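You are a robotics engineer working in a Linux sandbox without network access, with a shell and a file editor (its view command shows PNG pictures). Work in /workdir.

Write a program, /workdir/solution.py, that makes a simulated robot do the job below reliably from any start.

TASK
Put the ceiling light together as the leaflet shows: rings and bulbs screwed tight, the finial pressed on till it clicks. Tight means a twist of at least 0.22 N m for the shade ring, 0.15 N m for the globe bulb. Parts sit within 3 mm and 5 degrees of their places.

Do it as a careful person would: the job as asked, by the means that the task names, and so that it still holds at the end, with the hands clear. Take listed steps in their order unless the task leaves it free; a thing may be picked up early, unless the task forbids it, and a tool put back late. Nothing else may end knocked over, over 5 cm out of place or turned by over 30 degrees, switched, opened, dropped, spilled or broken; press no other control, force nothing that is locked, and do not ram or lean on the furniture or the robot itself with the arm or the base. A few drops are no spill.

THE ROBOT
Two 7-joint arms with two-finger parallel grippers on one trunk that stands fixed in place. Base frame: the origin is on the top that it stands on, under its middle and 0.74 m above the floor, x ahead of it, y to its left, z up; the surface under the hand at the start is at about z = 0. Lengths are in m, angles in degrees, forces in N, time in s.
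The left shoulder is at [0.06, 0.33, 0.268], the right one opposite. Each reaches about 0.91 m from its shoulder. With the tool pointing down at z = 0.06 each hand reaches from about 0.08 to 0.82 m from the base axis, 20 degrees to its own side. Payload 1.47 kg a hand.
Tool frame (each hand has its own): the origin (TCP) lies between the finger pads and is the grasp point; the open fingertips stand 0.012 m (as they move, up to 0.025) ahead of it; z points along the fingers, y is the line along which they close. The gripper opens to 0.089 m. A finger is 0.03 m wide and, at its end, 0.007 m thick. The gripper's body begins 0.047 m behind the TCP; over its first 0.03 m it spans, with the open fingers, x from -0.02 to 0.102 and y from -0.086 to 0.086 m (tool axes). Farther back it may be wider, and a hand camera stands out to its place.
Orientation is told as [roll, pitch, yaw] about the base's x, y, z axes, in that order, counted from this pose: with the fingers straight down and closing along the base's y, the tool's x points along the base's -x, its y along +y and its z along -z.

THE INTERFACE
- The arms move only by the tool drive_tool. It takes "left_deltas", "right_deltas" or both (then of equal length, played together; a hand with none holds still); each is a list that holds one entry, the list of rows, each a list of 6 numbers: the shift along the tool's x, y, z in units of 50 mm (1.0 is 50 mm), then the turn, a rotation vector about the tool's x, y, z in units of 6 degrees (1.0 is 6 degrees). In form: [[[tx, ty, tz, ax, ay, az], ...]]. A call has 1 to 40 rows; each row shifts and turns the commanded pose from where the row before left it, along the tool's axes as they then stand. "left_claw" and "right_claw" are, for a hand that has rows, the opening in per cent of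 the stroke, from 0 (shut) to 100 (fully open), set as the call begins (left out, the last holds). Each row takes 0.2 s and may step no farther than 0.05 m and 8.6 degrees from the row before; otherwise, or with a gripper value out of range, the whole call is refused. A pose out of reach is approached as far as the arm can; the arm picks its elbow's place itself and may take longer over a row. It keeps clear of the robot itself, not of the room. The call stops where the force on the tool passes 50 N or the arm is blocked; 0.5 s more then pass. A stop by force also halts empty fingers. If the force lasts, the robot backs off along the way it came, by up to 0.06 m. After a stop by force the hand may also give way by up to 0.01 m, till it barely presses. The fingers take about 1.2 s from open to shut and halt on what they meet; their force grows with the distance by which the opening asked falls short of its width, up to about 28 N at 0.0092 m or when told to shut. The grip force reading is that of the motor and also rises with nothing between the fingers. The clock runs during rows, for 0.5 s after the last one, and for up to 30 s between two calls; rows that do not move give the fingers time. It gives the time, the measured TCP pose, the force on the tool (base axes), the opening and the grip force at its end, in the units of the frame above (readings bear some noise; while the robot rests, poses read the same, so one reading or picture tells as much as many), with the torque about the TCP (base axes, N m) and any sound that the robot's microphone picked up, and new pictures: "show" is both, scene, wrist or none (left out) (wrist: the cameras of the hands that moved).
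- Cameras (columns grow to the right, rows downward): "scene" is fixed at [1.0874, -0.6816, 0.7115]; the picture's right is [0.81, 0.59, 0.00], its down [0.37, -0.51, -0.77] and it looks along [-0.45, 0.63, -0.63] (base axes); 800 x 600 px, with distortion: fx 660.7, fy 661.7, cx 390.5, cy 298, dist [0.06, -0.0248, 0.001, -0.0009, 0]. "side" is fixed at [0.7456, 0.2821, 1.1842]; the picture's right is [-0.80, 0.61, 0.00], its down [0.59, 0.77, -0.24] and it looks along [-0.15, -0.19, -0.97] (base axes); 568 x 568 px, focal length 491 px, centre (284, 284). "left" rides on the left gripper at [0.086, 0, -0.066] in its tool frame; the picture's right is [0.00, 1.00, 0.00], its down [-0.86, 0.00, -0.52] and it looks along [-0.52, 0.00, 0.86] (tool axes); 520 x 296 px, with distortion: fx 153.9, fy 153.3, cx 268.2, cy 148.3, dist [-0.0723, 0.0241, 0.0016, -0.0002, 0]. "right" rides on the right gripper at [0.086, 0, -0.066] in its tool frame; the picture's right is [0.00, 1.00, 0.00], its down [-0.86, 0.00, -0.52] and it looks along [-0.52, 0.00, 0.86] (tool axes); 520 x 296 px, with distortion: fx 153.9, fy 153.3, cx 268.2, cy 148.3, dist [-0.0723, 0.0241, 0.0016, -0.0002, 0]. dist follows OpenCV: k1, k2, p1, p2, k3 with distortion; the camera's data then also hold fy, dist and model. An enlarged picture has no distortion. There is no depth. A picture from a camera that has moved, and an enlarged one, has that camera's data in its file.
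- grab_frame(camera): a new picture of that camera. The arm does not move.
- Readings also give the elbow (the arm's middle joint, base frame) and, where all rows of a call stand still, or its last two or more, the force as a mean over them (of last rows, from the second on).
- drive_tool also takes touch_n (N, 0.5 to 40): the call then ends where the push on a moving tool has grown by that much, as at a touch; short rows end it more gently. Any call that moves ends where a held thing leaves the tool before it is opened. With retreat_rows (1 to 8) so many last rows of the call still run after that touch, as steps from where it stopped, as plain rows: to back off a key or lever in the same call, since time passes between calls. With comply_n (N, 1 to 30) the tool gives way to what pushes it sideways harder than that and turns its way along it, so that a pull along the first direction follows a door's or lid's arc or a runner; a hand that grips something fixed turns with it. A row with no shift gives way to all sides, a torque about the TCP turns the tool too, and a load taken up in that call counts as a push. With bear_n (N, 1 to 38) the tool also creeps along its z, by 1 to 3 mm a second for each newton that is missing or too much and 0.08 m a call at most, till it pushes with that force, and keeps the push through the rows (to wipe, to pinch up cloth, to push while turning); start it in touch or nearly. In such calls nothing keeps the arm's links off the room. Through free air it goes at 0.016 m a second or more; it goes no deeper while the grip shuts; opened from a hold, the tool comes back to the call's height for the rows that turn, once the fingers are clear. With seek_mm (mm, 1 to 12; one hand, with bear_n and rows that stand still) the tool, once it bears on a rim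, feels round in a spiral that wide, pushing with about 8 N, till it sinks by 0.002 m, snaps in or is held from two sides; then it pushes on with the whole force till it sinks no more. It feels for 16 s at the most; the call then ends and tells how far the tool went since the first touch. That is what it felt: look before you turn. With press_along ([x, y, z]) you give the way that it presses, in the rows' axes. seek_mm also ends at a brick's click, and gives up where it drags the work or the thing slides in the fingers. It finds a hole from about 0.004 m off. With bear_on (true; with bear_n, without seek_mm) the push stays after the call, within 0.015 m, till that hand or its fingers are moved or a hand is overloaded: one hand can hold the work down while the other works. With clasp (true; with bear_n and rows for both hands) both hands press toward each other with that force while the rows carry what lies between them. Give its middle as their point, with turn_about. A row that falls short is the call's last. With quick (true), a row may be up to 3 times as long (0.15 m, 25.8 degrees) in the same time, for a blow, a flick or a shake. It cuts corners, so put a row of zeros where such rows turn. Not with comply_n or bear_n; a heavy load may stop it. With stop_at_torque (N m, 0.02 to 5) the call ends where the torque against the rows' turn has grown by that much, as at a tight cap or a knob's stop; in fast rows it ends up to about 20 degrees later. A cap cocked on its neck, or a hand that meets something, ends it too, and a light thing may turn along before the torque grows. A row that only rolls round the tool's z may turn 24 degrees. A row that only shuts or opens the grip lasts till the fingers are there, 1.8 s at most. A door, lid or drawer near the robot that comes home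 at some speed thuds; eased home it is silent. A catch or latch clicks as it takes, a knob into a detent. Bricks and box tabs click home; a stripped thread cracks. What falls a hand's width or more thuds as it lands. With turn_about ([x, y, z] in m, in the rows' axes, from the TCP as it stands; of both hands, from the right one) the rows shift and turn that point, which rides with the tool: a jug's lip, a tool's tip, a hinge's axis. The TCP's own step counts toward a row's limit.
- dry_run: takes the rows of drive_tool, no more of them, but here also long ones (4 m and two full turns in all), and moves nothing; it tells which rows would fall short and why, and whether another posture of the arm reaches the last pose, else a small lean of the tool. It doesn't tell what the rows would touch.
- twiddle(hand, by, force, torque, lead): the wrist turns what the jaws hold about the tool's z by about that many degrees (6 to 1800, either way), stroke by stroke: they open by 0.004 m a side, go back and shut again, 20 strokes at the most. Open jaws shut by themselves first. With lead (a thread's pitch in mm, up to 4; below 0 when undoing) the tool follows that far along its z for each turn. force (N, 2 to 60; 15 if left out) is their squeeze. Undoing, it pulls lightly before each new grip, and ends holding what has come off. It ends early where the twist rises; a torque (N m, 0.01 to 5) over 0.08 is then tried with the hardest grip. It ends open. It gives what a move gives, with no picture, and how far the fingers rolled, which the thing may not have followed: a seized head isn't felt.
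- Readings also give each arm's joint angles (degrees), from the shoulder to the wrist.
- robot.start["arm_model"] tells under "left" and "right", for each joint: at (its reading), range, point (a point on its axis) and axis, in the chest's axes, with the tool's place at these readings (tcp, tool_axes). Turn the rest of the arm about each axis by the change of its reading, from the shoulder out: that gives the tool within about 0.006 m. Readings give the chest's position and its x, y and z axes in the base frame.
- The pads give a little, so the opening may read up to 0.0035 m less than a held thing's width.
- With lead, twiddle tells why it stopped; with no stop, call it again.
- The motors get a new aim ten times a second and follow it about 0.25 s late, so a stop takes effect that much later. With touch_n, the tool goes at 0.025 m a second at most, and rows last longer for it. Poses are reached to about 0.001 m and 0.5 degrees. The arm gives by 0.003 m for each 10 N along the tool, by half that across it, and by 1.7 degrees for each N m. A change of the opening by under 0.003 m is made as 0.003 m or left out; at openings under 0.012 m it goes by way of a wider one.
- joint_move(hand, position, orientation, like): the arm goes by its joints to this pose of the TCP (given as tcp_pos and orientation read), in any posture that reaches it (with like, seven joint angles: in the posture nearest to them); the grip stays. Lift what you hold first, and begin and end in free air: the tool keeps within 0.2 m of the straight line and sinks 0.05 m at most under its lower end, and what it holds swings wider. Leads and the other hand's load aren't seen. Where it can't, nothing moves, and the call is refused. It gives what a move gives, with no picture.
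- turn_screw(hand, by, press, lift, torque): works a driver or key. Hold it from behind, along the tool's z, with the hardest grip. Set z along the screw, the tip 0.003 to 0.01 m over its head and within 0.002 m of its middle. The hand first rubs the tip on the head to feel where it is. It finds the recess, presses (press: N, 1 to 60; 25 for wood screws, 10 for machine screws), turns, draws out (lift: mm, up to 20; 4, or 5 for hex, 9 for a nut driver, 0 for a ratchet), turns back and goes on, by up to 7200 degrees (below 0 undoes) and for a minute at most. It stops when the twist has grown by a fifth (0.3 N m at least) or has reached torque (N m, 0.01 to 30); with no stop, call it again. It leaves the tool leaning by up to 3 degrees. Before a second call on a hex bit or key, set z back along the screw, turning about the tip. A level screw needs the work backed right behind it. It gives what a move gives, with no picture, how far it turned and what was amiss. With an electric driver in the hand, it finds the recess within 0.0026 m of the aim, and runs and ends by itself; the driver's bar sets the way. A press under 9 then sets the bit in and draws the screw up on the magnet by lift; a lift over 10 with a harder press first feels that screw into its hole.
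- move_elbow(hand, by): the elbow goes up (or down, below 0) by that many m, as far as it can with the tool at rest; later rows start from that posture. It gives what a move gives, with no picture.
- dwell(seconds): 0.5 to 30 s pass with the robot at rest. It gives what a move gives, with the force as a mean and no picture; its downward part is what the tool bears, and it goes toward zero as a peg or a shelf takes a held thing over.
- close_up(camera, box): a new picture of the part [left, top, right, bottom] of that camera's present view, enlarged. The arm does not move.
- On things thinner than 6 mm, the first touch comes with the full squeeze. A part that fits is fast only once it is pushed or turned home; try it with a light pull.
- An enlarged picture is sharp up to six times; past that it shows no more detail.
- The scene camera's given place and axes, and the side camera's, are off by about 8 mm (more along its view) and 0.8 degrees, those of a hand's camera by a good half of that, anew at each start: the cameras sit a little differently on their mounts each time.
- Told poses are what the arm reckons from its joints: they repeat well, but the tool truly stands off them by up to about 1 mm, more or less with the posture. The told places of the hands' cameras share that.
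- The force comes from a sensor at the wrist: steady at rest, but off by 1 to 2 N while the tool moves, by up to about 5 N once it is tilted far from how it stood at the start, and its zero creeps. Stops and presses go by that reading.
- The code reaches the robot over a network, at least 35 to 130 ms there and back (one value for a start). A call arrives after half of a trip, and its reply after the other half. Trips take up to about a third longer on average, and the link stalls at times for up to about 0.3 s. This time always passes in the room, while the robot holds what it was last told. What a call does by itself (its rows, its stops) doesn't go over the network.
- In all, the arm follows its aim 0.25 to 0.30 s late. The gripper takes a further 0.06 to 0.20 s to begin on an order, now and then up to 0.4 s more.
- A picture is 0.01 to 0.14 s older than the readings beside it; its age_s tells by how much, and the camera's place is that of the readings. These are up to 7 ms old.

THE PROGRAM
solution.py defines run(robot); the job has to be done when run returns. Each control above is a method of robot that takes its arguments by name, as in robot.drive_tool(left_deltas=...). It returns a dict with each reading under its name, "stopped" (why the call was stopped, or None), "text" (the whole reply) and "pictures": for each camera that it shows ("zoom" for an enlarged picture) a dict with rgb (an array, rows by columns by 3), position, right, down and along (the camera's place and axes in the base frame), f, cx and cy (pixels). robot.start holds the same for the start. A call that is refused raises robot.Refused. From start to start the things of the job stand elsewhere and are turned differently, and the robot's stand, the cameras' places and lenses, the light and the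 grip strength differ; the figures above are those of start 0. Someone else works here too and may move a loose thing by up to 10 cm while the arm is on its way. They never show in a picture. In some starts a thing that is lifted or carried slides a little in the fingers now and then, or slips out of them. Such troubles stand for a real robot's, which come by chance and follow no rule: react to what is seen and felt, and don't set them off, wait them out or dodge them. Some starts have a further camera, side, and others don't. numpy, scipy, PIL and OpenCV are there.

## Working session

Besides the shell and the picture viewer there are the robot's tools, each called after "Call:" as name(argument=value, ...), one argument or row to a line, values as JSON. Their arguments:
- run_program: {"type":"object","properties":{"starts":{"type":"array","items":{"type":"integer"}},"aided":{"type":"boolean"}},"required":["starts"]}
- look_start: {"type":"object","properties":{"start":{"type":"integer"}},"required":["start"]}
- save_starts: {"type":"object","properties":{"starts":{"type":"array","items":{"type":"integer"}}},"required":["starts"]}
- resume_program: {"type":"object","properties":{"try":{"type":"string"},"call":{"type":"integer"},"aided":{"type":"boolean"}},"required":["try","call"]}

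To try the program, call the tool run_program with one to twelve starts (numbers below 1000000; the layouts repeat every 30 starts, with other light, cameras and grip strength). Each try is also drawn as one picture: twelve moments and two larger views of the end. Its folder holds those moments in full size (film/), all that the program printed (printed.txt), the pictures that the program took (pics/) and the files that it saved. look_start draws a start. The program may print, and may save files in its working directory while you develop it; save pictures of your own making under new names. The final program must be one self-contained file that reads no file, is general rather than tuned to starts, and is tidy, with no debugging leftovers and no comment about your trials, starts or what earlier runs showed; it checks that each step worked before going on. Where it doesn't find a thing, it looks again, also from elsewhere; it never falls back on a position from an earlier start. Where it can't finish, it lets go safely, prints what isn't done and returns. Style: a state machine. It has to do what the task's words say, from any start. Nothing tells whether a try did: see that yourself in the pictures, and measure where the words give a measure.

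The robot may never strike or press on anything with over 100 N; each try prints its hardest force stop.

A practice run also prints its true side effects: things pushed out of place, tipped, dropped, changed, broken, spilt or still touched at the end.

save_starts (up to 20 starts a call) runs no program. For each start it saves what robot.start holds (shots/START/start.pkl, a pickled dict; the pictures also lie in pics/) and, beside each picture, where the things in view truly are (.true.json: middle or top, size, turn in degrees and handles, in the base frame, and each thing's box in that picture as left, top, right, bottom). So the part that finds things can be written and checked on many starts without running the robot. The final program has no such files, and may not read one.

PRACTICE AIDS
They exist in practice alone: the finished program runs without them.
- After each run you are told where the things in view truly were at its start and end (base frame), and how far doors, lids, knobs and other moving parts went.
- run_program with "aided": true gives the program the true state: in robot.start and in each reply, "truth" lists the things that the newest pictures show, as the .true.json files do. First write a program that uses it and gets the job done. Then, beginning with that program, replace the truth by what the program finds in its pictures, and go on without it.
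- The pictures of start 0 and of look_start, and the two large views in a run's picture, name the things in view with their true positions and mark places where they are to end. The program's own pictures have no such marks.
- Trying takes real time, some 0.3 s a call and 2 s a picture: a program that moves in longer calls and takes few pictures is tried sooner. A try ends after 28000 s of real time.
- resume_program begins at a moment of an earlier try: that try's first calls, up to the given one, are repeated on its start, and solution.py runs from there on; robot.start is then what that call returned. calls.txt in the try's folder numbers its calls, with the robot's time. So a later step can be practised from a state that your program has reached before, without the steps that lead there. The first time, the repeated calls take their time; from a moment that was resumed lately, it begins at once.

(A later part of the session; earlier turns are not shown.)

```bash
cd /workdir; cat src/40_kinematics.py src/60_planner.py
```

```text
# ---------------------------------------------------------------- the arms

TOOL_DOWN = np.diag([-1.0, 1.0, -1.0])
FULL_OPENING = 0.089
LIMBS = [Lathe(solid(ROBOT, (0, 0), (radius, 0), (radius, length), (0, length)))
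         for radius, length in [(52, 320), (48, 150), (52, 390), (45, 150), (42, 190),
                                (66, 90), (66, 90), (66, 90), (50, 124), (50, 124)]]
ROLL_SHARE = 0.16


def tool_axes(yaw, pitch=0.0, roll=0.0):
    return Rotation.from_euler("xyz", [roll, pitch, yaw], degrees=True).as_matrix() @ TOOL_DOWN


class Kinematics:
    """Joint angles to poses and back, for one arm."""

    def __init__(self, model, chest):
        self.rest = np.array(model["at"], float)
        self.low, self.high = np.array(model["range"], float).T
        self.points, self.axes = np.array(model["point"]) + chest, unit(model["axis"])
        self.tool = Pose(np.array(model["tcp"]) + chest,
                         Rotation.from_matrix(np.array(model["tool_axes"]).T).as_matrix())

    def forward(self, joints):
        """The tool's pose, and each joint's point and axis."""
        p, R = np.zeros(3), np.eye(3)
        points, axes = np.empty((7, 3)), np.empty((7, 3))
        for k, angle in enumerate(np.radians(joints - self.rest)):
            points[k], axes[k] = p + R @ self.points[k], R @ self.axes[k]
            R = R @ turn(self.axes[k] * angle)
            p = points[k] - R @ self.points[k]
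        return Pose(p, R) * self.tool, points, axes

    def solve(self, goal, twist=0.0, seed=None, margin=8.0):
        """Joint angles that reach goal with this twist of the upper arm, or None."""
        joints = np.array((20 - twist, 10 - abs(twist) / 9, twist, 110, 0, 60, 0) if seed is None else seed, float)
        free = [0, 1, 3, 4, 5, 6]
        for _ in range(30):
            tool, points, axes = self.forward(joints)
            error = np.concatenate([goal.p - tool.p, 0.3 * cv2.Rodrigues(goal.R @ tool.R.T)[0][:, 0]])
            if norm(error) < 2e-4:
                joints[6] = (joints[6] + 180) % 360 - 180
                inside = (joints > self.low + margin).all() and (joints < self.high - margin).all()
                return joints if inside else None
            jacobian = np.concatenate([np.cross(axes, tool.p - points), 0.3 * axes], 1)[free].T
            step = np.degrees(np.linalg.solve(jacobian.T @ jacobian + 1e-4 * np.eye(6), jacobian.T @ error))
            joints[free] += step * min(1.0, 35 / abs(step).max())
        return None

    def within_reach(self, point):
        return norm((point - self.points[1])[:2]) < 0.78

    def roll_left(self, joints, way=1):
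        """How many degrees the wrist can still roll about the fingers: forward, or back with way -1."""
        return max(self.high[6] - 14 - way * np.sign(self.axes[6] @ self.tool.axis) * joints[6], 0.0)

    def rolled_twists(self, joints):
        """The twists of the upper arm, which takes a share of each roll, at both ends of the wrist's travel."""
        return [joints[2] + ROLL_SHARE * (joints[6] - end) for end in (self.low[6], self.high[6])]

    def limbs(self, joints):
        """The upper arm, the elbow, the forearm, the wrist, the strut beside it and the shoulder's inward bulge."""
        _, (_, shoulder, bend, elbow, wrist, _, _), (_, pivot, _, hinge, fore, knuckle, _) = self.forward(joints)
        back = fore * np.sign(fore @ (elbow - wrist))
        pivot, hinge, knuckle = np.sign(shoulder[1]) * np.array([pivot, hinge, knuckle])
        spans = [(shoulder, bend - shoulder), (elbow - 0.05 * hinge, hinge), (wrist - 0.04 * back, back),
                 (wrist - 0.045 * knuckle, knuckle), (wrist + 0.075 * knuckle, back - 0.3 * knuckle)]
        spans += [(shoulder + along * unit(bend - shoulder), -pivot) for along in (0, 0.055, 0.11, 0, 0.06)]
        return [Body(shape, Pose(start, aligning(UP, way))) for shape, (start, way) in zip(LIMBS, spans)]


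def finger_reach(width):
    """How far the fingertips stand ahead of the TCP at this opening."""
    return np.sqrt(0.055 ** 2 - (width / 2 - 0.009) ** 2) - 0.030


def box(x, y, z, frame=Pose()):
    """A piece of the robot that spans these ranges (mm)."""
    return Body(Block([abs(b - a) for a, b in (x, y, z)], ROBOT),
                frame * Pose(np.array([np.mean(x), np.mean(y), min(z)]) * MM))


@functools.cache
def hand_boxes(width):
    """The hand with its camera, in the tool's frame."""
    tip, half = finger_reach(width) / MM, width / MM / 2
    knuckle = 62 + 0.54 * half
    fingers = [box((-15, 15), (side * half, side * (half + thick)), (tip - back, tip - front))
               for side in (-1, 1) for thick, front, back in ((7, 0, 22), (12, 22, 52), (27, 44, 66))]
    return fingers + [
        box((-20, 20), (-knuckle, knuckle), (-80, -50)),
        box((-37, 37), (-50, 50), (-150, -70)),
        box((-60, -33), (-20, 20), (-130, -80)),
        box((-50, 50), (-50, 50), (-260, -150)),
        box((37, 100), (-10, 10), (-140, -90)),
        box((-15, 15), (-15, 15), (-30, 0), Pose([0.086, 0, -0.066], spin([0, 1, 0], -31.2)))]


@functools.cache
def hand_points(width):
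    """The hand's corners, and points all over the fingertips."""
    return np.unique(np.concatenate([piece.skin(0.004 if piece.middle[2] > -0.005 else 1.0)
                                     for piece in hand_boxes(width)]), axis=0)


# ---------------------------------------------------------------- planning

TRAVEL_HEIGHT = 0.17
TOP_GRIP = 0.012
STRAIGHT = 8.0

Pick = collections.namedtuple("Pick", "cost arm part tool width opening post")
Place = collections.namedtuple("Place", "cost post tool")
Stance = collections.namedtuple("Stance", "cost joints")


def clearance(points, pieces):
    """The least distance from these points to these boxes and cylinders."""
    beyond = [piece.shape.beyond(piece.pose.inward(points) - piece.shape.height / 2 * UP) for piece in pieces]
    return float(np.sqrt(min((np.maximum(gaps, 0) ** 2).sum(1).min(initial=1.0) for gaps in beyond)))


def crowding(gap):
    """The cost of passing this close to something."""
    return np.inf if gap < 0.0015 else (max(0.012 - gap, 0) / 0.005) ** 2


def aloft(tool, load=None):
    """This pose, raised till the hand and its load are above everything on the bench."""
    points = np.concatenate([hand_points(0.02), hand_points(FULL_OPENING)] + ([load.skin(0.005)] if load else []))
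    return tool.shifted(max(TRAVEL_HEIGHT - tool.outward(points)[:, 2].min(), 0) * UP)


def slant(load):
    """The angle between the fingers and the axis of the part in them."""
    return 180 - load.tilt


def can_screw(load):
    return bool(load.shape.pitch) and slant(load) < STRAIGHT


def rim_grasps(shade):
    for bearing, flip in itertools.product(range(0, 360, 15), (0, 180)):
        wall = shade.pose * Pose(R=spin(UP, bearing)) * Pose([0, 0.0651, 0.03], tool_axes(0, roll=-15) @ spin(UP, flip))
        yield 0.0, wall.shifted((0.011 - finger_reach(SHADE.width)) * wall.axis), SHADE.width


def grasp_attitudes(part):
    """Yields costs and tool axes with which a part can be taken across its waist."""
    if part.tilt < 35:
        upright = aligning(UP, part.pose.axis) if part.tilt > 4 else np.eye(3)
        for yaw, lean in itertools.product(range(0, 360, 15), (0, -20, 20)):
            yield abs(lean) / 5, upright @ tool_axes(yaw, lean)
        return
    ends = (0, 180) if part.shape.two_ended else (0,)
    skews = (0, -18, 18, -36, 36) if part.shape is BULB else (0,)
    for end, skew, lean, roll, flip in itertools.product(ends, skews, range(0, 61, 10), (0, -18, 18), (0, 180)):
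        axes = tool_axes(bearing_of(part.pose.axis) + end + skew, lean) @ spin(UP, flip)
        yield (lean / 45) ** 2 + (skew / 30) ** 2 + (roll / 16) ** 2, spin(part.pose.axis, roll) @ axes


def as_held(part, tool):
    """The part in the tool's frame; of a two-ended one, the end that points away from the hand is its foot."""
    load = part.within(tool.inverse())
    return load.nudged(0.0, np.pi * load.pose.R[:, 0]) if part.shape.two_ended and load.tilt < 90 else load


class Planner:
    """Finds grasps, placings and ways for one arm, while the other waits at its lookout."""

    def __init__(self, world, arm, without=()):
        self.world, self.arm = world, arm
        idle = next(other for other in arm.rig.arms if other is not arm)
        bodies = [body for body in world.bodies() if body not in without and body.shape is not WORK_BOARD.shape]
        bodies += [piece.within(idle.lookout) for piece in hand_boxes(FULL_OPENING)]
        bodies += idle.model.limbs(idle.model.solve(idle.lookout))
        self.points = np.concatenate([body.skin(0.005 if isinstance(body.shape, Lathe) else 0.012) for body in bodies])
        self.index = cKDTree(self.points, balanced_tree=False)
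        self.sparse = self.points[np.unique(np.round(self.points / 0.012), axis=0, return_index=True)[1]]

    def elbow_room(self, pieces):
        """How far these limbs or loads keep from everything."""
        lowest = min(min(piece.pose.p[2], piece.point(piece.shape.height)[2]) - piece.shape.radius for piece in pieces)
        return clearance(self.sparse[self.sparse[:, 2] > lowest - 0.025], pieces)

    def room(self, tool, *widths):
        """How far the hand keeps from everything, at each of these openings; 0 if it meets the bench."""
        if min(self.world.headroom(tool.outward(hand_points(width)), 0.002) for width in widths) < 0.001:
            return 0.0
        local = tool.inward(self.points[self.index.query_ball_point(tool.outward([0.01, 0, -0.09]), 0.14)])
        local = local[(local[:, 2] < 0.05) & (abs(local[:, 1]) < 0.11) & (abs(local[:, 0] - 0.025) < 0.11)]
        return min(0.025, *(clearance(local, hand_boxes(width)) for width in widths))

    def stance(self, high, low=None, rolling=False):
        """The best posture in which to come to a pose, go down to another and maybe roll the wrist there."""
        model, options = self.arm.model, [Stance(np.inf, None)]
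        for twist in (0, -25, 25, -50, -155, -130):
            postures = [model.solve(pose, twist) for pose in (high, low) if pose]
            if rolling and postures[-1] is not None:
                postures += [model.solve(low, rolled, margin=2) for rolled in model.rolled_twists(postures[-1])]
            if any(joints is None for joints in postures):
                if not twist and any(joints is None for joints in postures[:2]):
                    break
                continue
            if np.ptp(postures[:2], axis=0).max() > 50:
                continue
            gap = min(self.elbow_room(model.limbs(joints)) for joints in postures)
            swing, _, _, elbow, _, wrist, _ = np.transpose(postures)
            stretched, folded, straight = (50 - min(elbow)) / 20, (max(elbow) - 150) / 15, (25 - min(wrist)) / 10
            # Till the leaflet has been found, the shoulder's bulge is best turned backward.
            tight = max((0.025 - gap) / 0.008, 0 if self.world.leaflet else (25 - min(swing)) / 8)
            cost = (np.maximum([stretched, folded, straight, tight], 0) ** 2).sum() + abs(twist) / 60
            options.append(Stance(cost if gap > 0.004 else np.inf, postures[0]))
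            if tight <= 0:
                break
        return min(options, key=lambda option: option.cost)

    def strain(self, tool, load=None, rolling=False):
        """The cost of the arm's way to this pose from above."""
        cost, joints = self.stance(aloft(tool, load), tool, rolling)
        across = max(-self.arm.sign * (tool.p[1] - self.world.frame.p[1]), -0.1) / 0.1
        return cost + across + 1 + abs(joints - self.arm.joints).max() / 400 if np.isfinite(cost) else cost

    def off_bench(self, tool, width):
        """This pose, raised as far as the fingertips need."""
        return tool.shifted(max(0.002 - self.world.headroom(tool.outward(hand_points(width)), 0.002), 0) * UP)

    def waist_grasps(self, part):
        width, reach = part.shape.width, finger_reach(part.shape.width)
        depths = ((0, TOP_GRIP),) if part.tilt < 35 else ((0, reach - 0.014), (1.5, reach - 0.007))
        for (cost, axes), (extra, ahead) in itertools.product(grasp_attitudes(part), depths):
            load = as_held(part, Pose(R=axes))
            waist = axes @ load.point(part.shape.waist)
            tool = self.off_bench(Pose(waist - ahead * axes[:, 2], axes), width)
            x, _, z = tool.inward(waist)
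            bite = min(0.015 - abs(x), reach - z)
            if bite > 0.004:
                yield cost + extra + (slant(load) / 45) ** 2 + (max(0.008 - bite, 0) / 0.003) ** 2, tool, width

    def end_grasps(self, part):
        """A lying part that is hemmed in at its sides can be lifted out by its ends."""
        bearing = bearing_of(part.pose.axis)
        along = (part.skin(0.003) - part.middle) @ heading(bearing)
        middle, width = part.middle + (along.min() + along.max()) / 2 * heading(bearing), round(np.ptp(along), 3)
        for yaw, aside in itertools.product((bearing - 90, bearing + 90), (0, 0.007)):
            tool = self.off_bench(Pose(middle - aside * heading(yaw), tool_axes(yaw)), width)
            if part.tilt > 35 and tool.p[2] - finger_reach(width) < part.pose.p[2]:
                yield 25 + aside / 0.007, tool, width

    def grasps(self, part):
        """The costs, the tool poses and the widths of the grasps that hold a part."""
        return list(rim_grasps(part)) if part.shape is SHADE else [*self.waist_grasps(part), *self.end_grasps(part)]

    def picks(self, part, shunned):
        """Yields the ways to pick up a part, roughly the best first."""
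        options = []
        for cost, tool, width in self.grasps(part):
            tries = sum(norm(tool.p - tried.p) < 0.015 and tool.degrees_to(tried) < 25 for tried in shunned)
            for play, extra in ((0.01, 1.2), (0.02, 0)):
                price = cost + 5 * tries + extra + crowding(self.room(tool, width, width + play))
                if not np.isfinite(price) or tries > 2 or width + play > FULL_OPENING:
                    break
                options.append(Pick(price, self.arm, part, tool, width, width + play, None))
        for pick in sorted(options, key=lambda pick: pick.cost):
            above = [pick.tool.shifted(height * UP) for height in (0.015, 0.03, 0.05, 0.08)]
            if min(self.room(tool, pick.opening) for tool in above) > 0.0015:
                cost = pick.cost + self.strain(pick.tool, as_held(part, pick.tool))
                if np.isfinite(cost):
                    yield pick._replace(cost=cost)

    def offers(self, part, shunned):
        """Yields good ways to pick up a part, each with a post and with the cost of fitting it there."""
        posts, places = self.world.posts_for(part), {}
        for pick in sorted(itertools.islice(self.picks(part, shunned), 120), key=lambda pick: pick.cost):
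            load = as_held(part, pick.tool)
            attitude = tuple(np.round(load.pose.axis, 1))
            for post in posts:
                served = sum(place is not None for key, place in places.items() if key[0] is post)
                if (post, attitude) not in places and served < 3 and pick.width == part.shape.width:
                    place = places[post, attitude] = self.best_place(load, [post])
                    if place:
                        yield pick._replace(cost=pick.cost + place.cost, post=post)

    def best_place(self, load, posts):
        """The best way to set the part in the hand onto one of these posts, or None."""
        kind, model, options = load.shape, self.arm.model, []
        for post, angle in itertools.product(posts, range(0, 360, 15)):
            foot = post.within(self.world.frame).point(kind.home + kind.thread)
            tool = Pose(foot, spin(UP, angle)) * load.pose.inverse()
            cost = crowding(self.room(tool, kind.width, kind.width + 0.012))
            if np.isfinite(cost):
                cost += self.strain(tool, load, can_screw(load))
            if np.isfinite(cost) and kind.pitch:
                cost += 600 / (model.roll_left(model.solve(tool)) + 10) if can_screw(load) else 6
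            options.append(Place(cost, post, tool))
        return cheapest(options)

    def clear_spot(self, part, tool):
        """The tool's pose that lays the held part, taken with this grasp, in the open with its top toward the robot."""
        load, shoulder = part.within(tool.inverse()), self.arm.model.points[1]
        ground = np.append(part.middle[:2], part.skin(0.003)[:, 2].min())
        options = []
        for spot in self.world.board.outward(ground_grid((-0.1, -0.36), (0.11, 0.37), 0.04) + 0.012 * UP):
            gap = self.index.query(spot + 0.02 * UP)[0] - part.shape.reach
            swing = spin(UP, bearing_of(shoulder - spot) - bearing_of(part.pose.axis) if part.tilt > 35 else 0)
            laid = tool.turned(swing, ground).shifted(spot - ground)
            if gap > 0.01 and self.room(laid.shifted(0.003 * UP), self.arm.width + 0.012) > 0.004:
                options.append(Place(self.strain(laid, load) - 100 * min(gap, 0.06), None, laid))
        return cheapest(options)

    def stand_over(self, points, yaws):
        """The easiest of these poses with the fingers pointing down."""
        return min((Pose(point, tool_axes(yaw)) for point in points for yaw in yaws), key=self.strain)

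    def route(self, start, end, load):
        """The postures between these two by which the arm keeps clear of everything, if need be narrowly."""
        for allowance in (0.0, 0.009, 0.014):
            vias = self._vias(start, end, load, allowance)
            if vias is not None:
                return vias
        raise Setback("there is no clear way for the arm")

    def _vias(self, start, end, load, allowance, depth=3):
        model, postures = self.arm.model, np.linspace(start, end, 3 + int(abs(end - start).max() / 8))
        tools = [model.forward(joints)[0] for joints in postures]
        gaps = [min(self.room(tool, self.arm.width), self.elbow_room(model.limbs(joints)) + allowance,
                    self.elbow_room([load.within(tool)]) if load else 1.0) for joints, tool in zip(postures, tools)]
        track = np.array([tool.p for tool in tools])
        heights, bow = track[:, 2], np.linalg.norm(track - np.linspace(track[0], track[-1], len(track)), axis=1).max()
        if min(gaps) >= min(0.015, gaps[0], gaps[-1]) and min(heights) > min(heights[[0, -1]]) - 0.035 and bow < 0.18:
            return []
        if not depth:
            return None
        via = (start + end) / 2
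        if not allowance and self.elbow_room(model.limbs(via)) < 0.02:
            via[:3] += [15, 0, -15]
        height, top = model.forward(via)[0].p[2], max(heights[[0, -1]])
        bend = np.degrees((height - np.clip(height, top, top + 0.05) - 0.03) / 0.4)
        via = np.clip(via + [0, 0, 0, bend, 0, -bend * np.cos(np.radians(via[4])), 0], model.low + 5, model.high - 5)
        before, after = (self._vias(*ends, load, allowance, depth - 1) for ends in ((start, via), (via, end)))
        return None if before is None or after is None else before + [via] + after


def first_of_best_plan(offers, parts, posts):
    """Share the posts out among the parts at the least cost, and give the easiest pick of that plan."""
    best = {(part, post): cheapest(pick for pick in offers if pick.part is part and pick.post is post)
            for part in parts for post in posts}
    plans = [[best[pair] for pair in zip(parts, order)] for order in itertools.permutations(posts)]
    return cheapest(min(plans, key=lambda plan: sum(pick.cost if pick else 100 for pick in plan)))


def cheapest(options):
    return min((option for option in options if option and np.isfinite(option.cost)),
               key=lambda option: option.cost, default=None)
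```

```bash
cd /workdir; cat src/50_rig.py; sed -n 1,260p src/70_job.py
```

```text
class Arm:
    """One arm. aim is its commanded pose, from which drive_tool counts its rows."""

    def __init__(self, rig, side):
        self.rig, self.side, self.sign = rig, side, 1 if side == "left" else -1
        self.model = Kinematics(rig.readings["arm_model"][side], np.array(rig.readings["chest position"]))
        self.camera_mount = self.pose.inverse() * camera_pose(rig.readings["pictures"][side])
        self.aim = self.pose
        self.lookout = Pose([0.5, 0.48 * self.sign, 0.3], tool_axes(270 * self.sign))

    def reading(self, name):
        return np.array(self.rig.readings[f"{self.side}_{name}"], float)

    @property
    def pose(self):
        return Pose(self.reading("tcp_pos"), tool_axes(*self.reading("orientation")[::-1]))

    @property
    def joints(self):
        return self.reading("joint angles")

    @property
    def width(self):
        return float(np.clip(self.reading("grip_width"), 0, FULL_OPENING))

    def _play(self, rows, goal, opening=None, **options):
        """Play rows of shifts (m) and turns (degrees) that lead to goal. Gives the reason for a stop, if any."""
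        if opening is not None:
            options[f"{self.side}_claw"] = float(np.clip(100 * opening / FULL_OPENING, 0, 100))
        rows, stopped = (np.array(rows) / np.repeat([0.05, 6.0], 3)).tolist(), None
        while rows and not stopped:
            stopped = self.rig.call("drive_tool", **{f"{self.side}_deltas": [rows[:40]]}, **options)["stopped"]
            rows = rows[40:]
        self._note_aim(goal, stopped or "bear_n" in options)
        return stopped

    def _note_aim(self, goal, astray):
        there = norm(self.pose.p - goal.p) < 0.0012 and self.pose.degrees_to(goal) < 0.8
        self.aim = goal if there and not astray else self.pose

    def follow(self, legs, rest=0, **options):
        """Go in straight lines; each leg is a pose and the length of its rows."""
        rows, start = [], self.aim
        for goal, step in legs:
            count = int(max(norm(goal.p - start.p) / step, start.degrees_to(goal) / 8)) + 1
            poses = [start.toward(goal, k / count) for k in range(count + 1)]
            moves = [before.inverse() * after for before, after in zip(poses, poses[1:])]
            rows += [[*move.p, *np.degrees(rotvec_of(move.R))] for move in moves]
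            start = goal
        return self._play(rows + [[0.0] * 6] * rest, start, **options)

    def move(self, goal, step=0.03, **options):
        """Go straight to a pose through free air and come to rest there."""
        for _ in range(3):
            stopped = self.follow([(goal, step)], rest=1, **options)
            if stopped:
                raise Setback(stopped)
            if self.aim is goal:
                return
        if norm(self.pose.p - goal.p) > 0.003:
            raise Setback("the hand fell short of its pose")

    def hold(self, rows=1, **options):
        return self._play([[0.0] * 6] * rows, self.aim, **options)

    def push(self, by, rows=1):
        """Shift the commanded pose by this much, wherever the hand is held up."""
        return self._play([[*(self.pose.R.T @ by / rows), 0, 0, 0]] * rows, self.aim)

    def twist(self, degrees, about=Pose(), step=23.0, rest=0, **options):
        """Turn about the z axis of a frame that rides with the tool."""
        count = int(abs(degrees) / (step if about.axis[2] == 1 else min(step, 8.4))) + 1
        rows = [[0, 0, 0, *(about.axis * degrees / count)]] * count + [[0.0] * 6] * rest
        if about.p.any():
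            options["turn_about"] = about.p.tolist()
        return self._play(rows, self.aim * Pose().turned(spin(about.axis, degrees), about.p), **options)

    def fly(self, goal, joints):
        orientation = Rotation.from_matrix(goal.R @ TOOL_DOWN).as_euler("xyz", degrees=True)
        stopped = self.rig.call("joint_move", hand=self.side, position=goal.p.tolist(),
                                orientation=orientation.tolist(), like=joints.tolist())["stopped"]
        self._note_aim(goal, stopped)
        if stopped:
            raise Setback(stopped)

    def holds(self, thing):
        return max(thing.width - 0.005, 0.0015) < self.width < thing.width + 0.004

    def bodies(self):
        return [piece.within(self.pose) for piece in hand_boxes(self.width)] + self.model.limbs(self.joints)


class Rig:
    """The robot, with its latest readings and the sounds that it has heard."""

    def __init__(self, robot):
        self.robot, self.readings, self.sounds = robot, robot.start, []
        pictures = robot.start["pictures"]
        self.cameras = {name: Camera(name, pictures[name]) for name in ("left", "right", "scene")}
        self.scene_pose = camera_pose(pictures["scene"])
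        self.arms = [Arm(self, side) for side in ("left", "right")]

    def call(self, control, **arguments):
        reply = getattr(self.robot, control)(**arguments)
        if "left_tcp_pos" in reply:
            self.readings = reply
        self.sounds += [line for line in reply["text"].splitlines() if line.startswith("heard")]
        return reply

    def heard(self, *words):
        return any(word in sound for word in words for sound in self.sounds)

    def _view(self, camera, corners):
        picture = self.call("close_up", camera=camera.name, box=[int(k) for k in np.ravel(corners)])["pictures"]["zoom"]
        return View(camera, picture, [body for arm in self.arms for body in arm.bodies()])

    def overview(self):
        return self._view(self.cameras["scene"], [(0, 0), self.cameras["scene"].size])

    def look_down(self, arm):
        """A wide view of what lies ahead of a hand's fingers."""
        camera = self.cameras[arm.side]
        return self._view(camera, camera.size * [(0.2, 0), (0.82, 0.62)])

    def look_at(self, point, radius, arm=None):
        """An enlarged view of a ball of space, from that arm's hand or else from the scene camera."""
        camera = self.cameras[arm.side if arm else "scene"]
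        local = (arm.pose * arm.camera_mount if arm else self.scene_pose).inward(point)
        local = local + radius * np.concatenate([np.eye(3)[:2], -np.eye(3)[:2]]) @ aligning(UP, local).T
        flat = np.clip(local / np.maximum(local[:, 2:], 0.01), [-1.6, -1, 1], [1.6, 1, 1])
        pixels = cv2.projectPoints(flat, np.zeros(3), np.zeros(3), camera.matrix, camera.distortion)[0][:, 0]
        low = np.clip(pixels.min(0), 0, camera.size - 40)
        return self._view(camera, [low, np.clip(pixels.max(0), low + 40, camera.size)])


# ---------------------------------------------------------------- the job

# Where the left hand stands to look: x and y from the lamp, its height and its yaw. The right hand mirrors them.
LAMP_STANDS = ((0.01, -0.02, 0.21, 295), (-0.01, 0.02, 0.25, 120))
SIDE_STANDS = ((-0.02, 0.22, 0.3, 100),)
SEARCH_STANDS = ((-0.1, 0.42, 0.27, 200), (0.08, 0.36, 0.27, 150), (0.08, 0.1, 0.27, 200), (-0.1, 0.12, 0.28, 160))
HALF_TURNS, SIDE_TURNS = np.array([0, 180]), np.array([90, 135, 180, 225, 270])
EASIEST_FIRST = (SHADE, BULB, SLEEVE, RING, TUBE, FINIAL)
SETBACKS_ALLOWED = 16


class State(enum.Enum):
    SURVEY = "survey"
    CHOOSE = "choose"
    SEARCH = "search"
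    APPROACH = "approach"
    GRASP = "grasp"
    SET_ASIDE = "set_aside"
    CARRY = "carry"
    INSERT = "insert"
    SCREW = "screw"
    RELEASE = "release"
    PRESS = "press"
    CHECK = "check"
    RECOVER = "recover"
    FINISH = "finish"
    DONE = "done"


class Job:
    """The state machine: each state is a method that gives the next state or raises a Setback."""

    def __init__(self, robot):
        self.rig, self.world = Rig(robot), World()
        self.arm = self.rig.arms[0]
        self.surveyed = False
        self.kind = self.pick = self.place = None
        self.load = self.left_at = None
        self.fastened = False
        self.setbacks, self.shunned = [], []

    def run(self):
        state = State.SURVEY
        while state is not State.DONE:
            try:
                state = getattr(self, state.value)()
            except (Setback, self.rig.robot.Refused) as trouble:
                self.setbacks.append(str(trouble))
                state = State.RECOVER
            if len(self.setbacks) >= SETBACKS_ALLOWED and state is not State.DONE:
                state = State.FINISH

    # -------- moves and looks that the states share

    def rise(self):
        goal = aloft(self.arm.aim, self.load)
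        for _ in range(2):
            if goal.p[2] > self.arm.aim.p[2] + 0.005:
                stopped = self.arm.follow([(self.arm.aim.toward(goal, 0.25), 0.01), (goal, 0.03)], rest=1)
                if stopped:
                    raise Setback(stopped)

    def travel(self, goal, low=None, rolling=False):
        """Go to a pose in free air, in a posture that suits the work to be done below it."""
        if not low and norm(self.arm.pose.p - goal.p) < 0.003 and self.arm.pose.degrees_to(goal) < 2:
            return
        planner = Planner(self.world, self.arm)
        cost, joints = planner.stance(goal, low, rolling)
        if not np.isfinite(cost):
            raise Setback("a pose is out of reach")
        self.rise()
        try:
            for via in planner.route(self.arm.joints, joints, self.load):
                self.arm.fly(self.arm.model.forward(via)[0], via)
            self.arm.fly(goal, joints)
        except self.rig.robot.Refused:
            nearer = aloft(self.arm.aim.toward(goal, 0.3), self.load)
            if planner.room(nearer, self.arm.width) > 0.015 and np.isfinite(planner.stance(nearer).cost):
                self.arm.move(nearer)
            raise

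    def use(self, arm):
        """Work with this arm from now on, with the other one out of the way."""
        if arm is not self.arm:
            self.travel(self.arm.lookout)
            self.arm = arm

    def look_from(self, pose):
        self.travel(pose)
        self.arm.hold(opening=FULL_OPENING)
        return self.rig.look_down(self.arm)

    def tour(self, stands, further=0):
        poses = [Pose(self.world.frame.at_height(0).p + [x, y * self.arm.sign, z],
                      tool_axes((yaw + further) * self.arm.sign)) for x, y, z, yaw in stands]
        return [self.look_from(pose) for pose in poses if self.arm.model.solve(pose) is not None]

    def look_over_bench(self):
        return [self.rig.look_at(self.world.frame.p + [-0.02, y, 0], 0.21) for y in (0, -0.37, 0.37)]

    def look_at_lamp(self, part):
        """Views of a part at the lamp, all made to agree with the hand's camera about the lamp's place."""
        middle = self.world.frame.p + 0.05 * UP
        views = [self.rig.look_at(part.middle, part.shape.reach + 0.015, self.arm),
                 self.rig.look_at(middle, 0.14), self.rig.look_at(middle, 0.14, self.arm)]
        if self.world.register(views, [part]) < 0.4:
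            raise Setback("the lamp doesn't show where it stood")
        return views[:2]

    def measure_load(self, views=None):
        """Measure how the part sits in the fingers."""
        if not self.arm.holds(self.kind):
            raise Setback(f"the {self.kind.name} is not in the fingers")
        part = self.load.within(self.arm.pose)
        views = views or [self.rig.look_at(part.middle, self.kind.reach + 0.015, self.arm)]
        views[0].slack = 1e-5
        part, fit = max((refine(part, views, self.world.bodies(), reaches, shift=0.003, swing=0.1)
                         for reaches in ((3, 2, 1, 0.7), (12, 8, 5, 3, 2, 1, 0.7))), key=lambda found: found[1].support)
        if fit.support < 0.3:
            raise Setback(f"the {self.kind.name} doesn't show in the fingers")
        self.load = part.within(self.arm.pose.inverse())

    @property
    def post(self):
        return self.place.post.within(self.world.frame)

    @property
    def height(self):
        """The height of the held part's foot over its post's foot."""
        return self.load.within(self.arm.pose).pose.p[2] - self.post.pose.p[2]

    def over_post(self, height):
        """The tool's pose that holds the part upright on its post's axis, with its foot at this height."""
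        axes = aligning(self.arm.aim.R @ self.load.pose.axis, UP) @ self.arm.aim.R
        return Pose(self.post.point(height) - axes @ self.load.pose.p, axes)

    def downward(self):
        return (self.arm.aim.R.T @ -UP).tolist()

    def let_go(self):
        self.load = None
        self.arm.hold(opening=self.arm.width + 0.012)
        self.rise()

    def lay_down(self, tool):
        self.travel(aloft(tool, self.load), tool)
        self.arm.follow([(tool.shifted(0.006 * UP), 0.005), (tool.shifted(-0.001 * UP), 0.001)], touch_n=3)
        self.let_go()

    def put_back(self):
        """Set the held part down where it was taken, or leave it on its post if it is on one."""
        if self.world.post_under(self.load.within(self.arm.pose)):
            self.let_go()
        else:
            self.lay_down(self.pick.tool)

    def look_below(self):
        """Look around the hand for the part that it was after."""
        self.arm.move(self.arm.aim.shifted(0.04 * UP), opening=FULL_OPENING)
        below = self.arm.pose.at_height(0.02).p
        self.world.discover(self.kind, [self.rig.look_at(below, 0.2, arm) for arm in (self.arm, None)])

    def comes_off(self, post):
        """Try with a light pull whether the held part comes off this post. If not, the thread has caught it."""
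        caught = self.arm.follow([(self.arm.aim.shifted(0.012 * UP), 0.002)], touch_n=8)
        if caught:
            self.world.misfits.discard(post)
        return not caught

    def try_another_post(self):
        """The thread hasn't caught the part: take it on to another post, or leave that to a better grasp."""
        self.world.note_misfit(self.kind, self.place.post)
        self.setbacks.append(f"the thread didn't catch the {self.kind.name}")
        posts = self.world.posts_for(self.load.within(self.arm.pose))
        onward = can_screw(self.load) and Planner(self.world, self.arm).best_place(self.load, posts)
        return State.CARRY if onward and self.comes_off(self.place.post) else State.RELEASE

    # -------- the states

    def survey(self):
        """Find the lamp, calibrate the cameras on it, and find the leaflet and the parts."""
        further, views, near = -20 * len(self.setbacks), [], []
        for self.arm in self.rig.arms:
            views.append(self.look_from(self.arm.lookout.shifted([0, -0.02 * self.arm.sign * len(self.setbacks), 0])))
        overview = self.rig.overview()
        inward = [self.rig.look_at([*SHARED_AREA.mean(0), 0], 0.25, arm) for arm in self.rig.arms]
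        if not self.world.spot_lamp([overview] + inward):
            raise Setback("the canopy doesn't show")
        bench = self.look_over_bench()
        for arm in self.rig.arms:
            self.use(arm)
            near += self.tour(LAMP_STANDS, further)
            views += self.tour(SIDE_STANDS)
        if not self.world.calibrate(near + bench[:1]):
            raise Setback("the canopy can't be measured")
        self.world.find_leaflet([overview] + inward + near)
        for kind in EASIEST_FIRST:
            self.world.discover(kind, views + near + bench)
        self.surveyed = True
        return State.SEARCH if any(map(self.world.missing, LEAFLET_ORDER)) else State.CHOOSE

    def search(self):
        """Look for the missing parts from other places."""
        for arm in sorted(self.rig.arms, key=lambda arm: arm is not self.arm):
            if any(map(self.world.missing, LEAFLET_ORDER)):
                self.use(arm)
                views = self.tour(SEARCH_STANDS[::-1], 25 * (len(self.setbacks) % 4)) + [self.look_from(arm.lookout)]
                views += self.look_over_bench()
                for kind in EASIEST_FIRST:
                    self.world.discover(kind, views)
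        if self.kind and not self.world.loose_parts(self.kind):
            raise Setback(f"no {self.kind.name} is to be seen")
        return State.CHOOSE

    def choose(self):
        """Choose the next part in the leaflet's order, the hand and the grasp."""
        self.kind = next(filter(self.world.open_posts, LEAFLET_ORDER), None)
        if not self.kind:
            return State.FINISH
        parts = self.world.loose_parts(self.kind)
        if not parts:
            return State.SEARCH
        parts = [part for part in parts if self.world.headroom(part.skin(0.005)) > 0.012] or parts
        for ignored in ([], self.world.loose):
            planners = [(part, Planner(self.world, arm, ignored + [part]))
                        for part in parts for arm in self.rig.arms if arm.model.within_reach(part.middle)]
            offers = [pick for part, planner in planners for pick in planner.offers(part, self.shunned)]
            self.pick = (first_of_best_plan(offers, parts, self.world.open_posts(self.kind))
                         or cheapest(pick for part, planner in planners for pick in planner.picks(part, self.shunned)))
            if self.pick:
                self.shunned.append(self.pick.tool)
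                return State.APPROACH
        raise Setback(f"no {self.kind.name} lies so that it can be taken")

    def approach(self):
        """Bring the hand just over the part, and see on the way whether the part is still there."""
        part, tool = self.pick.part, self.pick.tool
        self.use(self.pick.arm)
        self.travel(aloft(tool), tool, self.world.post_under(part) and can_screw(as_held(part, tool)))
        self.arm.hold(opening=self.pick.opening)
        around = [self.rig.look_at(part.middle, 0.15, arm) for arm in (self.arm, None)]
        self.world.review([other for other in self.world.loose
                           if other is not part and norm(other.middle - part.middle) < 0.15], around)
        self.aim_at_part(around[1:])
        tips = self.pick.tool.outward(hand_points(self.pick.opening))[:, 2].min()
        self.arm.move(self.pick.tool.shifted((self.pick.part.skin(0.005)[:, 2].max() + 0.02 - tips) * UP))
        self.aim_at_part([self.rig.look_at(part.middle, 0.1)])
        return State.GRASP

    def aim_at_part(self, further_views):
        """Measure the chosen part closely and adapt the grasp to it."""
        before = self.pick.part
        close = self.rig.look_at(before.middle, self.kind.reach + 0.02, self.arm)
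        close.slack = 1e-5
        part = self.world.follow(before, [close] + further_views)
        if part and norm(part.middle - before.middle) < 0.008:
            planner = Planner(self.world, self.arm, [part])
            meant = self.pick.tool.shifted(part.middle - before.middle)
            tool = min((tool for _, tool, _ in planner.grasps(part)), default=None,
                       key=lambda tool: tool.degrees_to(meant) + norm(tool.p - meant.p) / 0.01)
```

```bash
cd /workdir; cat dev/replay.py dev/raw.py dev/x0.py; cat > dev/refus.py <<'E'
import sys,glob,pickle,numpy as np
np.set_printoptions(suppress=True,precision=0,linewidth=200)
for pat in sys.argv[1:]:
  for d in sorted(glob.glob(f'runs/{pat}*')):
    fs=glob.glob(d+'/**/log.pkl',recursive=True)
    if not fs: continue
    log=pickle.load(open(fs[0],'rb'))
    print(d,len(log)); print(str(log[5])[:600]); break
E
python dev/refus.py 024_start6
```

```text
"""Replay helpers: views of a recorded run."""
exec(open('/workdir/dev/lib.py').read())
class Run:
    class Refused(Exception): pass
    def __init__(s,name):
        s.d=f'/workdir/runs/{name}/';s.log=pickle.load(open(s.d+'log.pkl','rb'))
        s.files=dict(zip([i for i,e in enumerate(s.log) if e[0]=='close_up'],sorted(glob.glob(s.d+'pics/*zoom.png'),key=lambda f:int(os.path.basename(f).split('_')[0]))))
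        s.start=dict(s.log[0][2],pictures={n:loadpic(s.d+f'pics/000_{n}.png') for n in ('left','right','scene')})
        s.rig=Rig(s)
    def at(s,i):
        s.rig.readings=[e[2] for e in s.log[:i+1] if isinstance(e[2],dict) and 'left_tcp_pos' in e[2]][-1];return s.rig.readings
    def view(s,i):
        s.at(i);p=dict(s.log[i][2]['pictures']['zoom'],rgb=np.ascontiguousarray(cv2.imread(s.files[i])[:,:,::-1]))
        return View(s.rig.cameras[s.log[i][1]['camera']],p,[b for a in s.rig.arms for b in a.bodies()])
    def truth(s,i,name=''): return [t for t in s.log[i][2].get('truth',[]) if name in t['name']]
    def world(s):
        "a calibrated world without parts"
        w=World();ids=[i for i in s.files if i<40];V=[s.view(i) for i in ids[2:5]];w.spot_lamp(V)
        near=[s.view(ids[i]) for i in (8,9,11,12)];w.calibrate(near+[s.view(ids[5])]);w.find_leaflet(V+near);return w
import sys,pickle,numpy as np
log=pickle.load(open(f'/workdir/runs/{sys.argv[1]}/log.pkl','rb'))
for rng in sys.argv[2:]:
    a,b=map(int,rng.split('-'))
    for i in range(a,min(b+1,len(log))):
        n,k,r=log[i]
        if n in('close_up','start'): continue
        if isinstance(r,str): print(i,n,r);continue
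        h=k.get('hand') or ('left' if 'left_deltas' in k else 'right' if 'right_deltas' in k else h)
        d=np.array(k[h+'_deltas'][0]) if n=='drive_tool' else None
        s=f"{len(d)}r {','.join(f'{x:.0f}' if abs(x)>5 else f'{x:.1f}' if abs(x)>.05 else '0' for x in d.sum(0)*[50,50,50,6,6,6])}" if d is not None else n
        ex=[x for x in r['text'].split('\n') if x.startswith(('stopped','heard','the '))]
        f=lambda v,m=1,p=1:','.join(f'{x*m:.{p}f}' for x in v)
        print(i,f"{r['time']:.0f}s",s,*[f"{a.split('_')[-1 if 'claw' in a else 0]}={b:.2g}" for a,b in k.items() if isinstance(b,(int,float))],'| p',f(r[h+'_tcp_pos'],1000),'o',f(r[h+'_orientation']),'F',f(r[h+'_ft_force']),'T',f(r[h+'_ft_torque'],1,2),'w',f"{r[h+'_grip_width']*1000:.1f}",*[x[:18]+'..'+x.split(':',1)[-1][:34] for x in ex])
    print()
import numpy as np
from scipy.spatial.transform import Rotation
class X:
    def __init__(s,robot,h): s.robot,s.h,s.r=robot,h,robot.start
    def R(s): return Rotation.from_euler('xyz',s.r[s.h+'_orientation'],degrees=True).as_matrix()@np.diag([-1,1,-1.])
    def p(s): return np.array(s.r[s.h+'_tcp_pos'])*1000
    def go(s,tag,d=(0,0,0),n=1,roll=0,rest=0,**k):
        v=s.R().T@np.array(d,float)/50/n
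        s.r=r=s.robot.drive_tool(**{s.h+'_deltas':[[[*map(float,v),0,0,roll/6/n]]*n+[[0]*6]*rest]},**k)
        if tag: print(tag,s.p(),r[s.h+'_orientation'],'F',r[s.h+'_ft_force'],'Tz',r[s.h+'_ft_torque'][2],'w',r[s.h+'_grip_width'],[x[:70] for x in r['text'].split('\n') if x.startswith(('stopped','heard'))])
        return r['stopped']
    def to(s,tag,p,n=2,**k): return s.go(tag,np.array(p)-s.p(),n,**k)
runs/024_start6 502
('drive_tool', {'right_deltas': [[[0.0, 0.0, 0.0, 0.0, 0.0, 0.0]]], 'right_claw': 100.0}, {'stopped': None, 'text': "time: 9.2\nleft_tcp_pos: [0.4998, 0.4802, 0.3005]\nleft_orientation: [0.1, 0.2, -89.9]\nleft_ft_force: [0.0, -0.1, 0.1]\nleft_mean force: [-0.08, 0.08, 0.19]\nleft_ft_torque: [0.01, 0.0, 0.0]\nleft_grip_width: 0.0889\nleft_grasp_force: 0.0\nleft_joint angles: [26.4, -4.1, -43.6, 108.3, -3.1, 74.5, 73.8]\nleft_elbow: [0.091, 0.3551, 0.5629]\nright_tcp_pos: [0.4994, -0.48, 0.2999]\nright_orientation: [-0.1, -0.2, 90.0]\nright_ft_force: [0.0, 0.2, 0.3]\nright_mean force: [-0.04, 0.
```

```bash
cd /workdir; cat > dev/refus.py <<'E'
import sys,glob,pickle,numpy as np
np.set_printoptions(suppress=True,linewidth=200)
I=lambda v,m=1:str(np.round(np.array(v)*m).astype(int))
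for pat in sys.argv[1:]:
  for d in sorted(glob.glob(f'runs/{pat}*')):
    try: log=pickle.load(open(d+'/log.pkl','rb'))
    except Exception: continue
    last=None;seen=set();n=0;ok=0
    for i,(nm,k,r) in enumerate(log):
        if nm=='joint_move' and isinstance(r,str):
            h=k['hand'];key=(I(np.array(last[h+'_joint angles'])/15),I(np.array(k['like'])/15));n+=1
            if key not in seen and len(seen)<9: print(d[5:],i,h[0],I(last[h+'_joint angles']),'->',I(k['like']),I(last[h+'_tcp_pos'],100),I(k['position'],100),I(k['orientation']),r[-45:])
            seen.add(key)
        elif nm=='joint_move': ok+=1
        if isinstance(r,dict) and 'left_tcp_pos' in r: last=r
    if n: print(d,n,'refused of',n+ok)
E
python dev/refus.py 020 021 024
```

```text
020_start4 206 l [ -2  64  -7  22  -8 120 -30] -> [  12   46    0   65   43  101 -126] [64 42 20] [56  4 20] [ 1 54 46] it found no way there; nothing moved
020_start4 209 l [ -2  64  -7  22  -8 120 -30] -> [  14   14    0  116   67   57 -119] [64 42 20] [55  5 20] [ 0 53 90] it found no way there; nothing moved
020_start4 213 l [ -2  64  -7  22  -8 120 -30] -> [  14   13    0  117   68   57 -120] [64 42 20] [55  5 20] [-2 53 89] it found no way there; nothing moved
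runs/020_start4 7 refused of 59
020_start5 505 l [ 23  14  -2 143  39 -40 -16] -> [ 23  -5  -1 134  14  13  41] [61 26 20] [58 13 26] [  34   19 -142] it found no way there; nothing moved
020_start5 508 l [ 23  14  -2 143  39 -40 -16] -> [ 22  -5  -1 134  14  13  41] [61 26 20] [58 13 26] [  34   19 -142] it found no way there; nothing moved
runs/020_start5 3 refused of 53
020_start8 641 l [ 28  -2 -26 166 -22 -44   6] -> [ 17   3 -13 116   1  37  74] [51 23 20] [63 28 26] [  23    6 -109] it found no way there; nothing moved
020_start8 665 l [ 20   1  -4 126   5  19 106] -> [ 28  17   0 145  14 -53  31] [62 17 25] [59 11 22] [  60   50 -130] it found no way there; nothing moved
runs/020_start8 5 refused of 68
024_start30 156 l [ 146  -35 -131   97  -79   80  118] -> [ 20   7   0 124  67  40  75] [67 45 20] [54  5 20] [ -1 -47 -74] it found no way there; nothing moved
024_start30 160 l [ 137  -32 -116   99  -52   74  121] -> [ 16  14   0 114  58  55  70] [63 33 21] [55  5 20] [ -1 -46 -89] it found no way there; nothing moved
024_start30 164 l [ 130  -33 -107  102  -37   68  120] -> [ 16  14   0 114  58  55  70] [61 25 21] [55  5 20] [ -1 -46 -89] it found no way there; nothing moved
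024_start30 387 l [106  -5 -92 112  -3  44  -3] -> [ 61  31 -50  92  26  69 140] [61 21 30] [60 11 20] [  0  -1 -46] it found no way there; nothing moved
024_start30 391 l [ 135  -12 -113  109  -24   50   62] -> [ 62  31 -50  92  25  68 141] [61 18 27] [60 11 20] [  0  -1 -46] it found no way there; nothing moved
024_start30 395 l [ 150  -18 -123  103  -29   59   99] -> [ 61  31 -50  92  26  68 140] [61 16 25] [60 11 20] [  0  -1 -46] it found no way there; nothing moved
024_start30 421 l [106  -5 -93 112  -3  44  12] -> [ 61  32 -50  91  25  69 141] [61 21 30] [60 11 20] [  0   0 -45] it found no way there; nothing moved
024_start30 425 l [ 135  -12 -113  109  -23   50   72] -> [ 61  30 -50  93  25  68 110] [61 18 27] [60 12 20] [  0  -1 -75] it found no way there; nothing moved
024_start30 429 l [ 146  -18 -119  104  -28   58   96] -> [ 62  30 -50  94  25  67 141] [61 16 25] [59 11 20] [  0  -1 -45] it found no way there; nothing moved
runs/024_start30 19 refused of 79
024_start6 143 l [ 154  -49 -141   58  -29   81   24] -> [116  -4 -83 113 -50  64  79] [72 40 20] [57 17 31] [ -14   40 -161] it found no way there; nothing moved
024_start6 147 l [ 152  -19 -139  108  -47   45   64] -> [115  11 -82 120 -60  60  99] [67 29 21] [56 17 30] [ -21   59 -161] it found no way there; nothing moved
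024_start6 151 l [ 154  -17 -126  116  -76   57  102] -> [117  12 -75 125 -74  69 118] [63 21 22] [54 16 30] [ -29   75 -169] it found no way there; nothing moved
024_start6 334 l [ 150  -39 -136   78  -27   74   75] -> [ 85  10 -50 114   9  59 150] [68 32 20] [46  3 20] [  0  -1 -60] it found no way there; nothing moved
024_start6 338 l [ 151  -26 -133   97  -20   66  100] -> [ 84  10 -50 114  10  59 149] [61 24 20] [46  3 20] [  0  -1 -60] it found no way there; nothing moved
024_start6 342 l [ 154  -18 -132  106  -15   62  118] -> [ 84  10 -50 114  10  59 149] [57 17 20] [46  3 20] [ -1  -1 -60] it found no way there; nothing moved
024_start6 366 l [ 139  -20 -133  104  -16   63   87] -> [ 85  10 -50 115   9  58 150] [60 32 20] [46  3 20] [  0  -1 -60] it found no way there; nothing moved
024_start6 370 l [ 143  -12 -130  112  -10   60  106] -> [ 85  10 -50 115   9  58 150] [55 24 20] [46  3 20] [  0  -1 -60] it found no way there; nothing moved
024_start6 374 l [ 149   -8 -128  116   -7   58  121] -> [ 84  10 -50 115  10  58 149] [52 17 20] [46  3 20] [  0  -1 -60] it found no way there; nothing moved
runs/024_start6 22 refused of 72
```

```bash
cd /workdir; cat > dev/jm.py <<'E'
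import sys,glob,pickle,numpy as np
np.set_printoptions(suppress=True,linewidth=200)
I=lambda v,m=1:str(np.round(np.array(v)*m).astype(int))
name=sys.argv[1];a,b=map(int,sys.argv[2].split('-'))
log=pickle.load(open(f'runs/{name}/log.pkl','rb'))
for i,(nm,k,r) in enumerate(log):
    if nm=='joint_move' and a<=i<=b:
        h=k['hand']
        print(i,h[0],I(last[h+'_joint angles']),'->',I(k['like']),'REF' if isinstance(r,str) else I(r[h+'_joint angles'])+f" {r['time']-last['time']:.0f}s",I(k['position'],100),'w',round(last[h+'_grip_width']*1000))
    if isinstance(r,dict) and 'left_tcp_pos' in r: last=r
E
python dev/jm.py 024_start30 0-400 | grep " l "
```

```text
1 l [  40  -10  -12  120   -2   69 -151] -> [ 33  -4 -50 108  -4  75  74] [ 23  -4 -41 108  -2  75  73] 5s [50 48 30] w 89
13 l [ 23  -4 -41 108  -2  75  73] -> [ 34  28   0  83   0  70 149] [ 34  28   0  83   0  70 149] 3s [56 -1 21] w 89
16 l [ 34  28   0  82   0  70 148] -> [ 32  18   0  90   0  72 -28] [ 30  18   1  90   0  72 -28] 4s [54  3 25] w 89
19 l [ 30  18   1  90   0  72 -28] -> [ 36   1 -25 104   0  75 -69] [ 31   1 -19 104   0  75 -68] 2s [53 23 30] w 89
22 l [ 31   1 -19 104   0  75 -68] -> [ 33  -4 -50 108  -4  75  74] [ 25  -4 -43 108  -3  74  73] 4s [50 48 30] w 89
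144 l [ 25  -4 -42 108  -3  74  73] -> [ 163  -27 -155  100  -69   67  116] [ 158  -28 -148   99  -72   70  116] 4s [67 45 20] w 89
156 l [ 146  -35 -131   97  -79   80  118] -> [ 20   7   0 124  67  40  75] REF [54  5 20] w 22
160 l [ 137  -32 -116   99  -52   74  121] -> [ 16  14   0 114  58  55  70] REF [55  5 20] w 22
164 l [ 130  -33 -107  102  -37   68  120] -> [ 16  14   0 114  58  55  70] REF [55  5 20] w 22
167 l [ 126  -38 -101  106  -29   61  120] -> [ 145  -32 -128   88  -49   74  118] [ 143  -34 -125   88  -51   75  119] 2s [67 37 23] w 22
168 l [ 143  -34 -125   88  -51   75  119] -> [ 164  -27 -155   98  -68   69  116] [ 159  -29 -148   98  -71   72  116] 1s [67 45 20] w 22
177 l [ 145  -32 -129   96  -77   81  114] -> [ 80  -2 -77 114 -43  54  93] [ 76  -2 -73 114 -42  53  93] 6s [61 41 31] w 89
178 l [ 76  -2 -73 114 -42  53  93] -> [ 15  27 -25  92  -9  55  72] [ 14  27 -25  92  -9  55  71] 2s [67 45 20] w 89
190 l [ 15  28 -25  91  -8  56  73] -> [ 27  -4   0 137 146  31  27] [ 28  -4   0 137 145  31  27] 4s [54  4 26] w 22
202 l [ 27  -5   1 137 146  31  26] -> [32 21  0 94  0 65  0] [32 21 -1 94  0 65  0] 4s [55  3 20] w 34
222 l [32 22  0 94  0 64  0] -> [ 33  -4 -50 108  -4  75  74] [ 22  -3 -39 108  -2  75  73] 18s [50 48 30] w 89
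289 l [ 22  -3 -39 108  -2  75  73] -> [-63 -13  25 135  23  62 -20] [-64 -14  27 135  24  62 -21] 4s [40 52 20] w 89
301 l [-65 -14  26 134  25  65 -22] -> [-45 -10  20 122  21  68  -2] [-43 -10  18 122  21  68  -2] 2s [48 45 27] w 3
302 l [-43 -10  18 122  21  68  -2] -> [-24  -6  13 122  18  60  17] [-24  -6  12 122  18  60  17] 1s [52 37 24] w 3
303 l [-24  -6  12 122  18  60  17] -> [ -4  -1   7 114  14  59  36] [-17  -2  20 115  14  59  36] 1s [56 27 27] w 3
304 l [-17  -2  20 115  14  59  36] -> [ 17   3   0 120  10  46  55] [ 13   3   3 119  10  46  55] 2s [55 16 21] w 3
316 l [ 13   4   4 122  10  43  55] -> [ 13  12 -25 109   6  60  76] [ 12  12 -24 110   5  60  76] 32s [57 42 19] w 15
328 l [ 12  12 -23 108   5  61  76] -> [ 61   7 -25 115   5  58 153] [ 56   7 -20 115   4  58 153] 4s [46  3 20] w 53
373 l [ 23   7  15 114  -2  59 -13] -> [ 93 -13 -70 118  -8  44 -85] [ 90 -11 -68 118  -6  44 -87] 21s [57 14 30] w 62
374 l [ 90 -11 -68 118  -6  44 -87] -> [ 162  -33 -155   79  -14   70 -156] [ 157  -35 -146   79  -20   71 -154] 2s [68 33 19] w 62
386 l [ 149  -39 -134   78  -28   74 -149] -> [105  -4 -92 113  -1  44  -4] [106  -5 -92 112  -3  44  -3] 6s [61 21 30] w 51
387 l [106  -5 -92 112  -3  44  -3] -> [ 61  31 -50  92  26  69 140] REF [60 11 20] w 51
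391 l [ 135  -12 -113  109  -24   50   62] -> [ 62  31 -50  92  25  68 141] REF [60 11 20] w 51
395 l [ 150  -18 -123  103  -29   59   99] -> [ 61  31 -50  92  26  68 140] REF [60 11 20] w 51
398 l [ 158  -22 -128   98  -29   64  122] -> [ 163  -33 -155   79  -14   71 -156] [ 157  -36 -146   78  -20   72 -153] 6s [68 32 20] w 51
```

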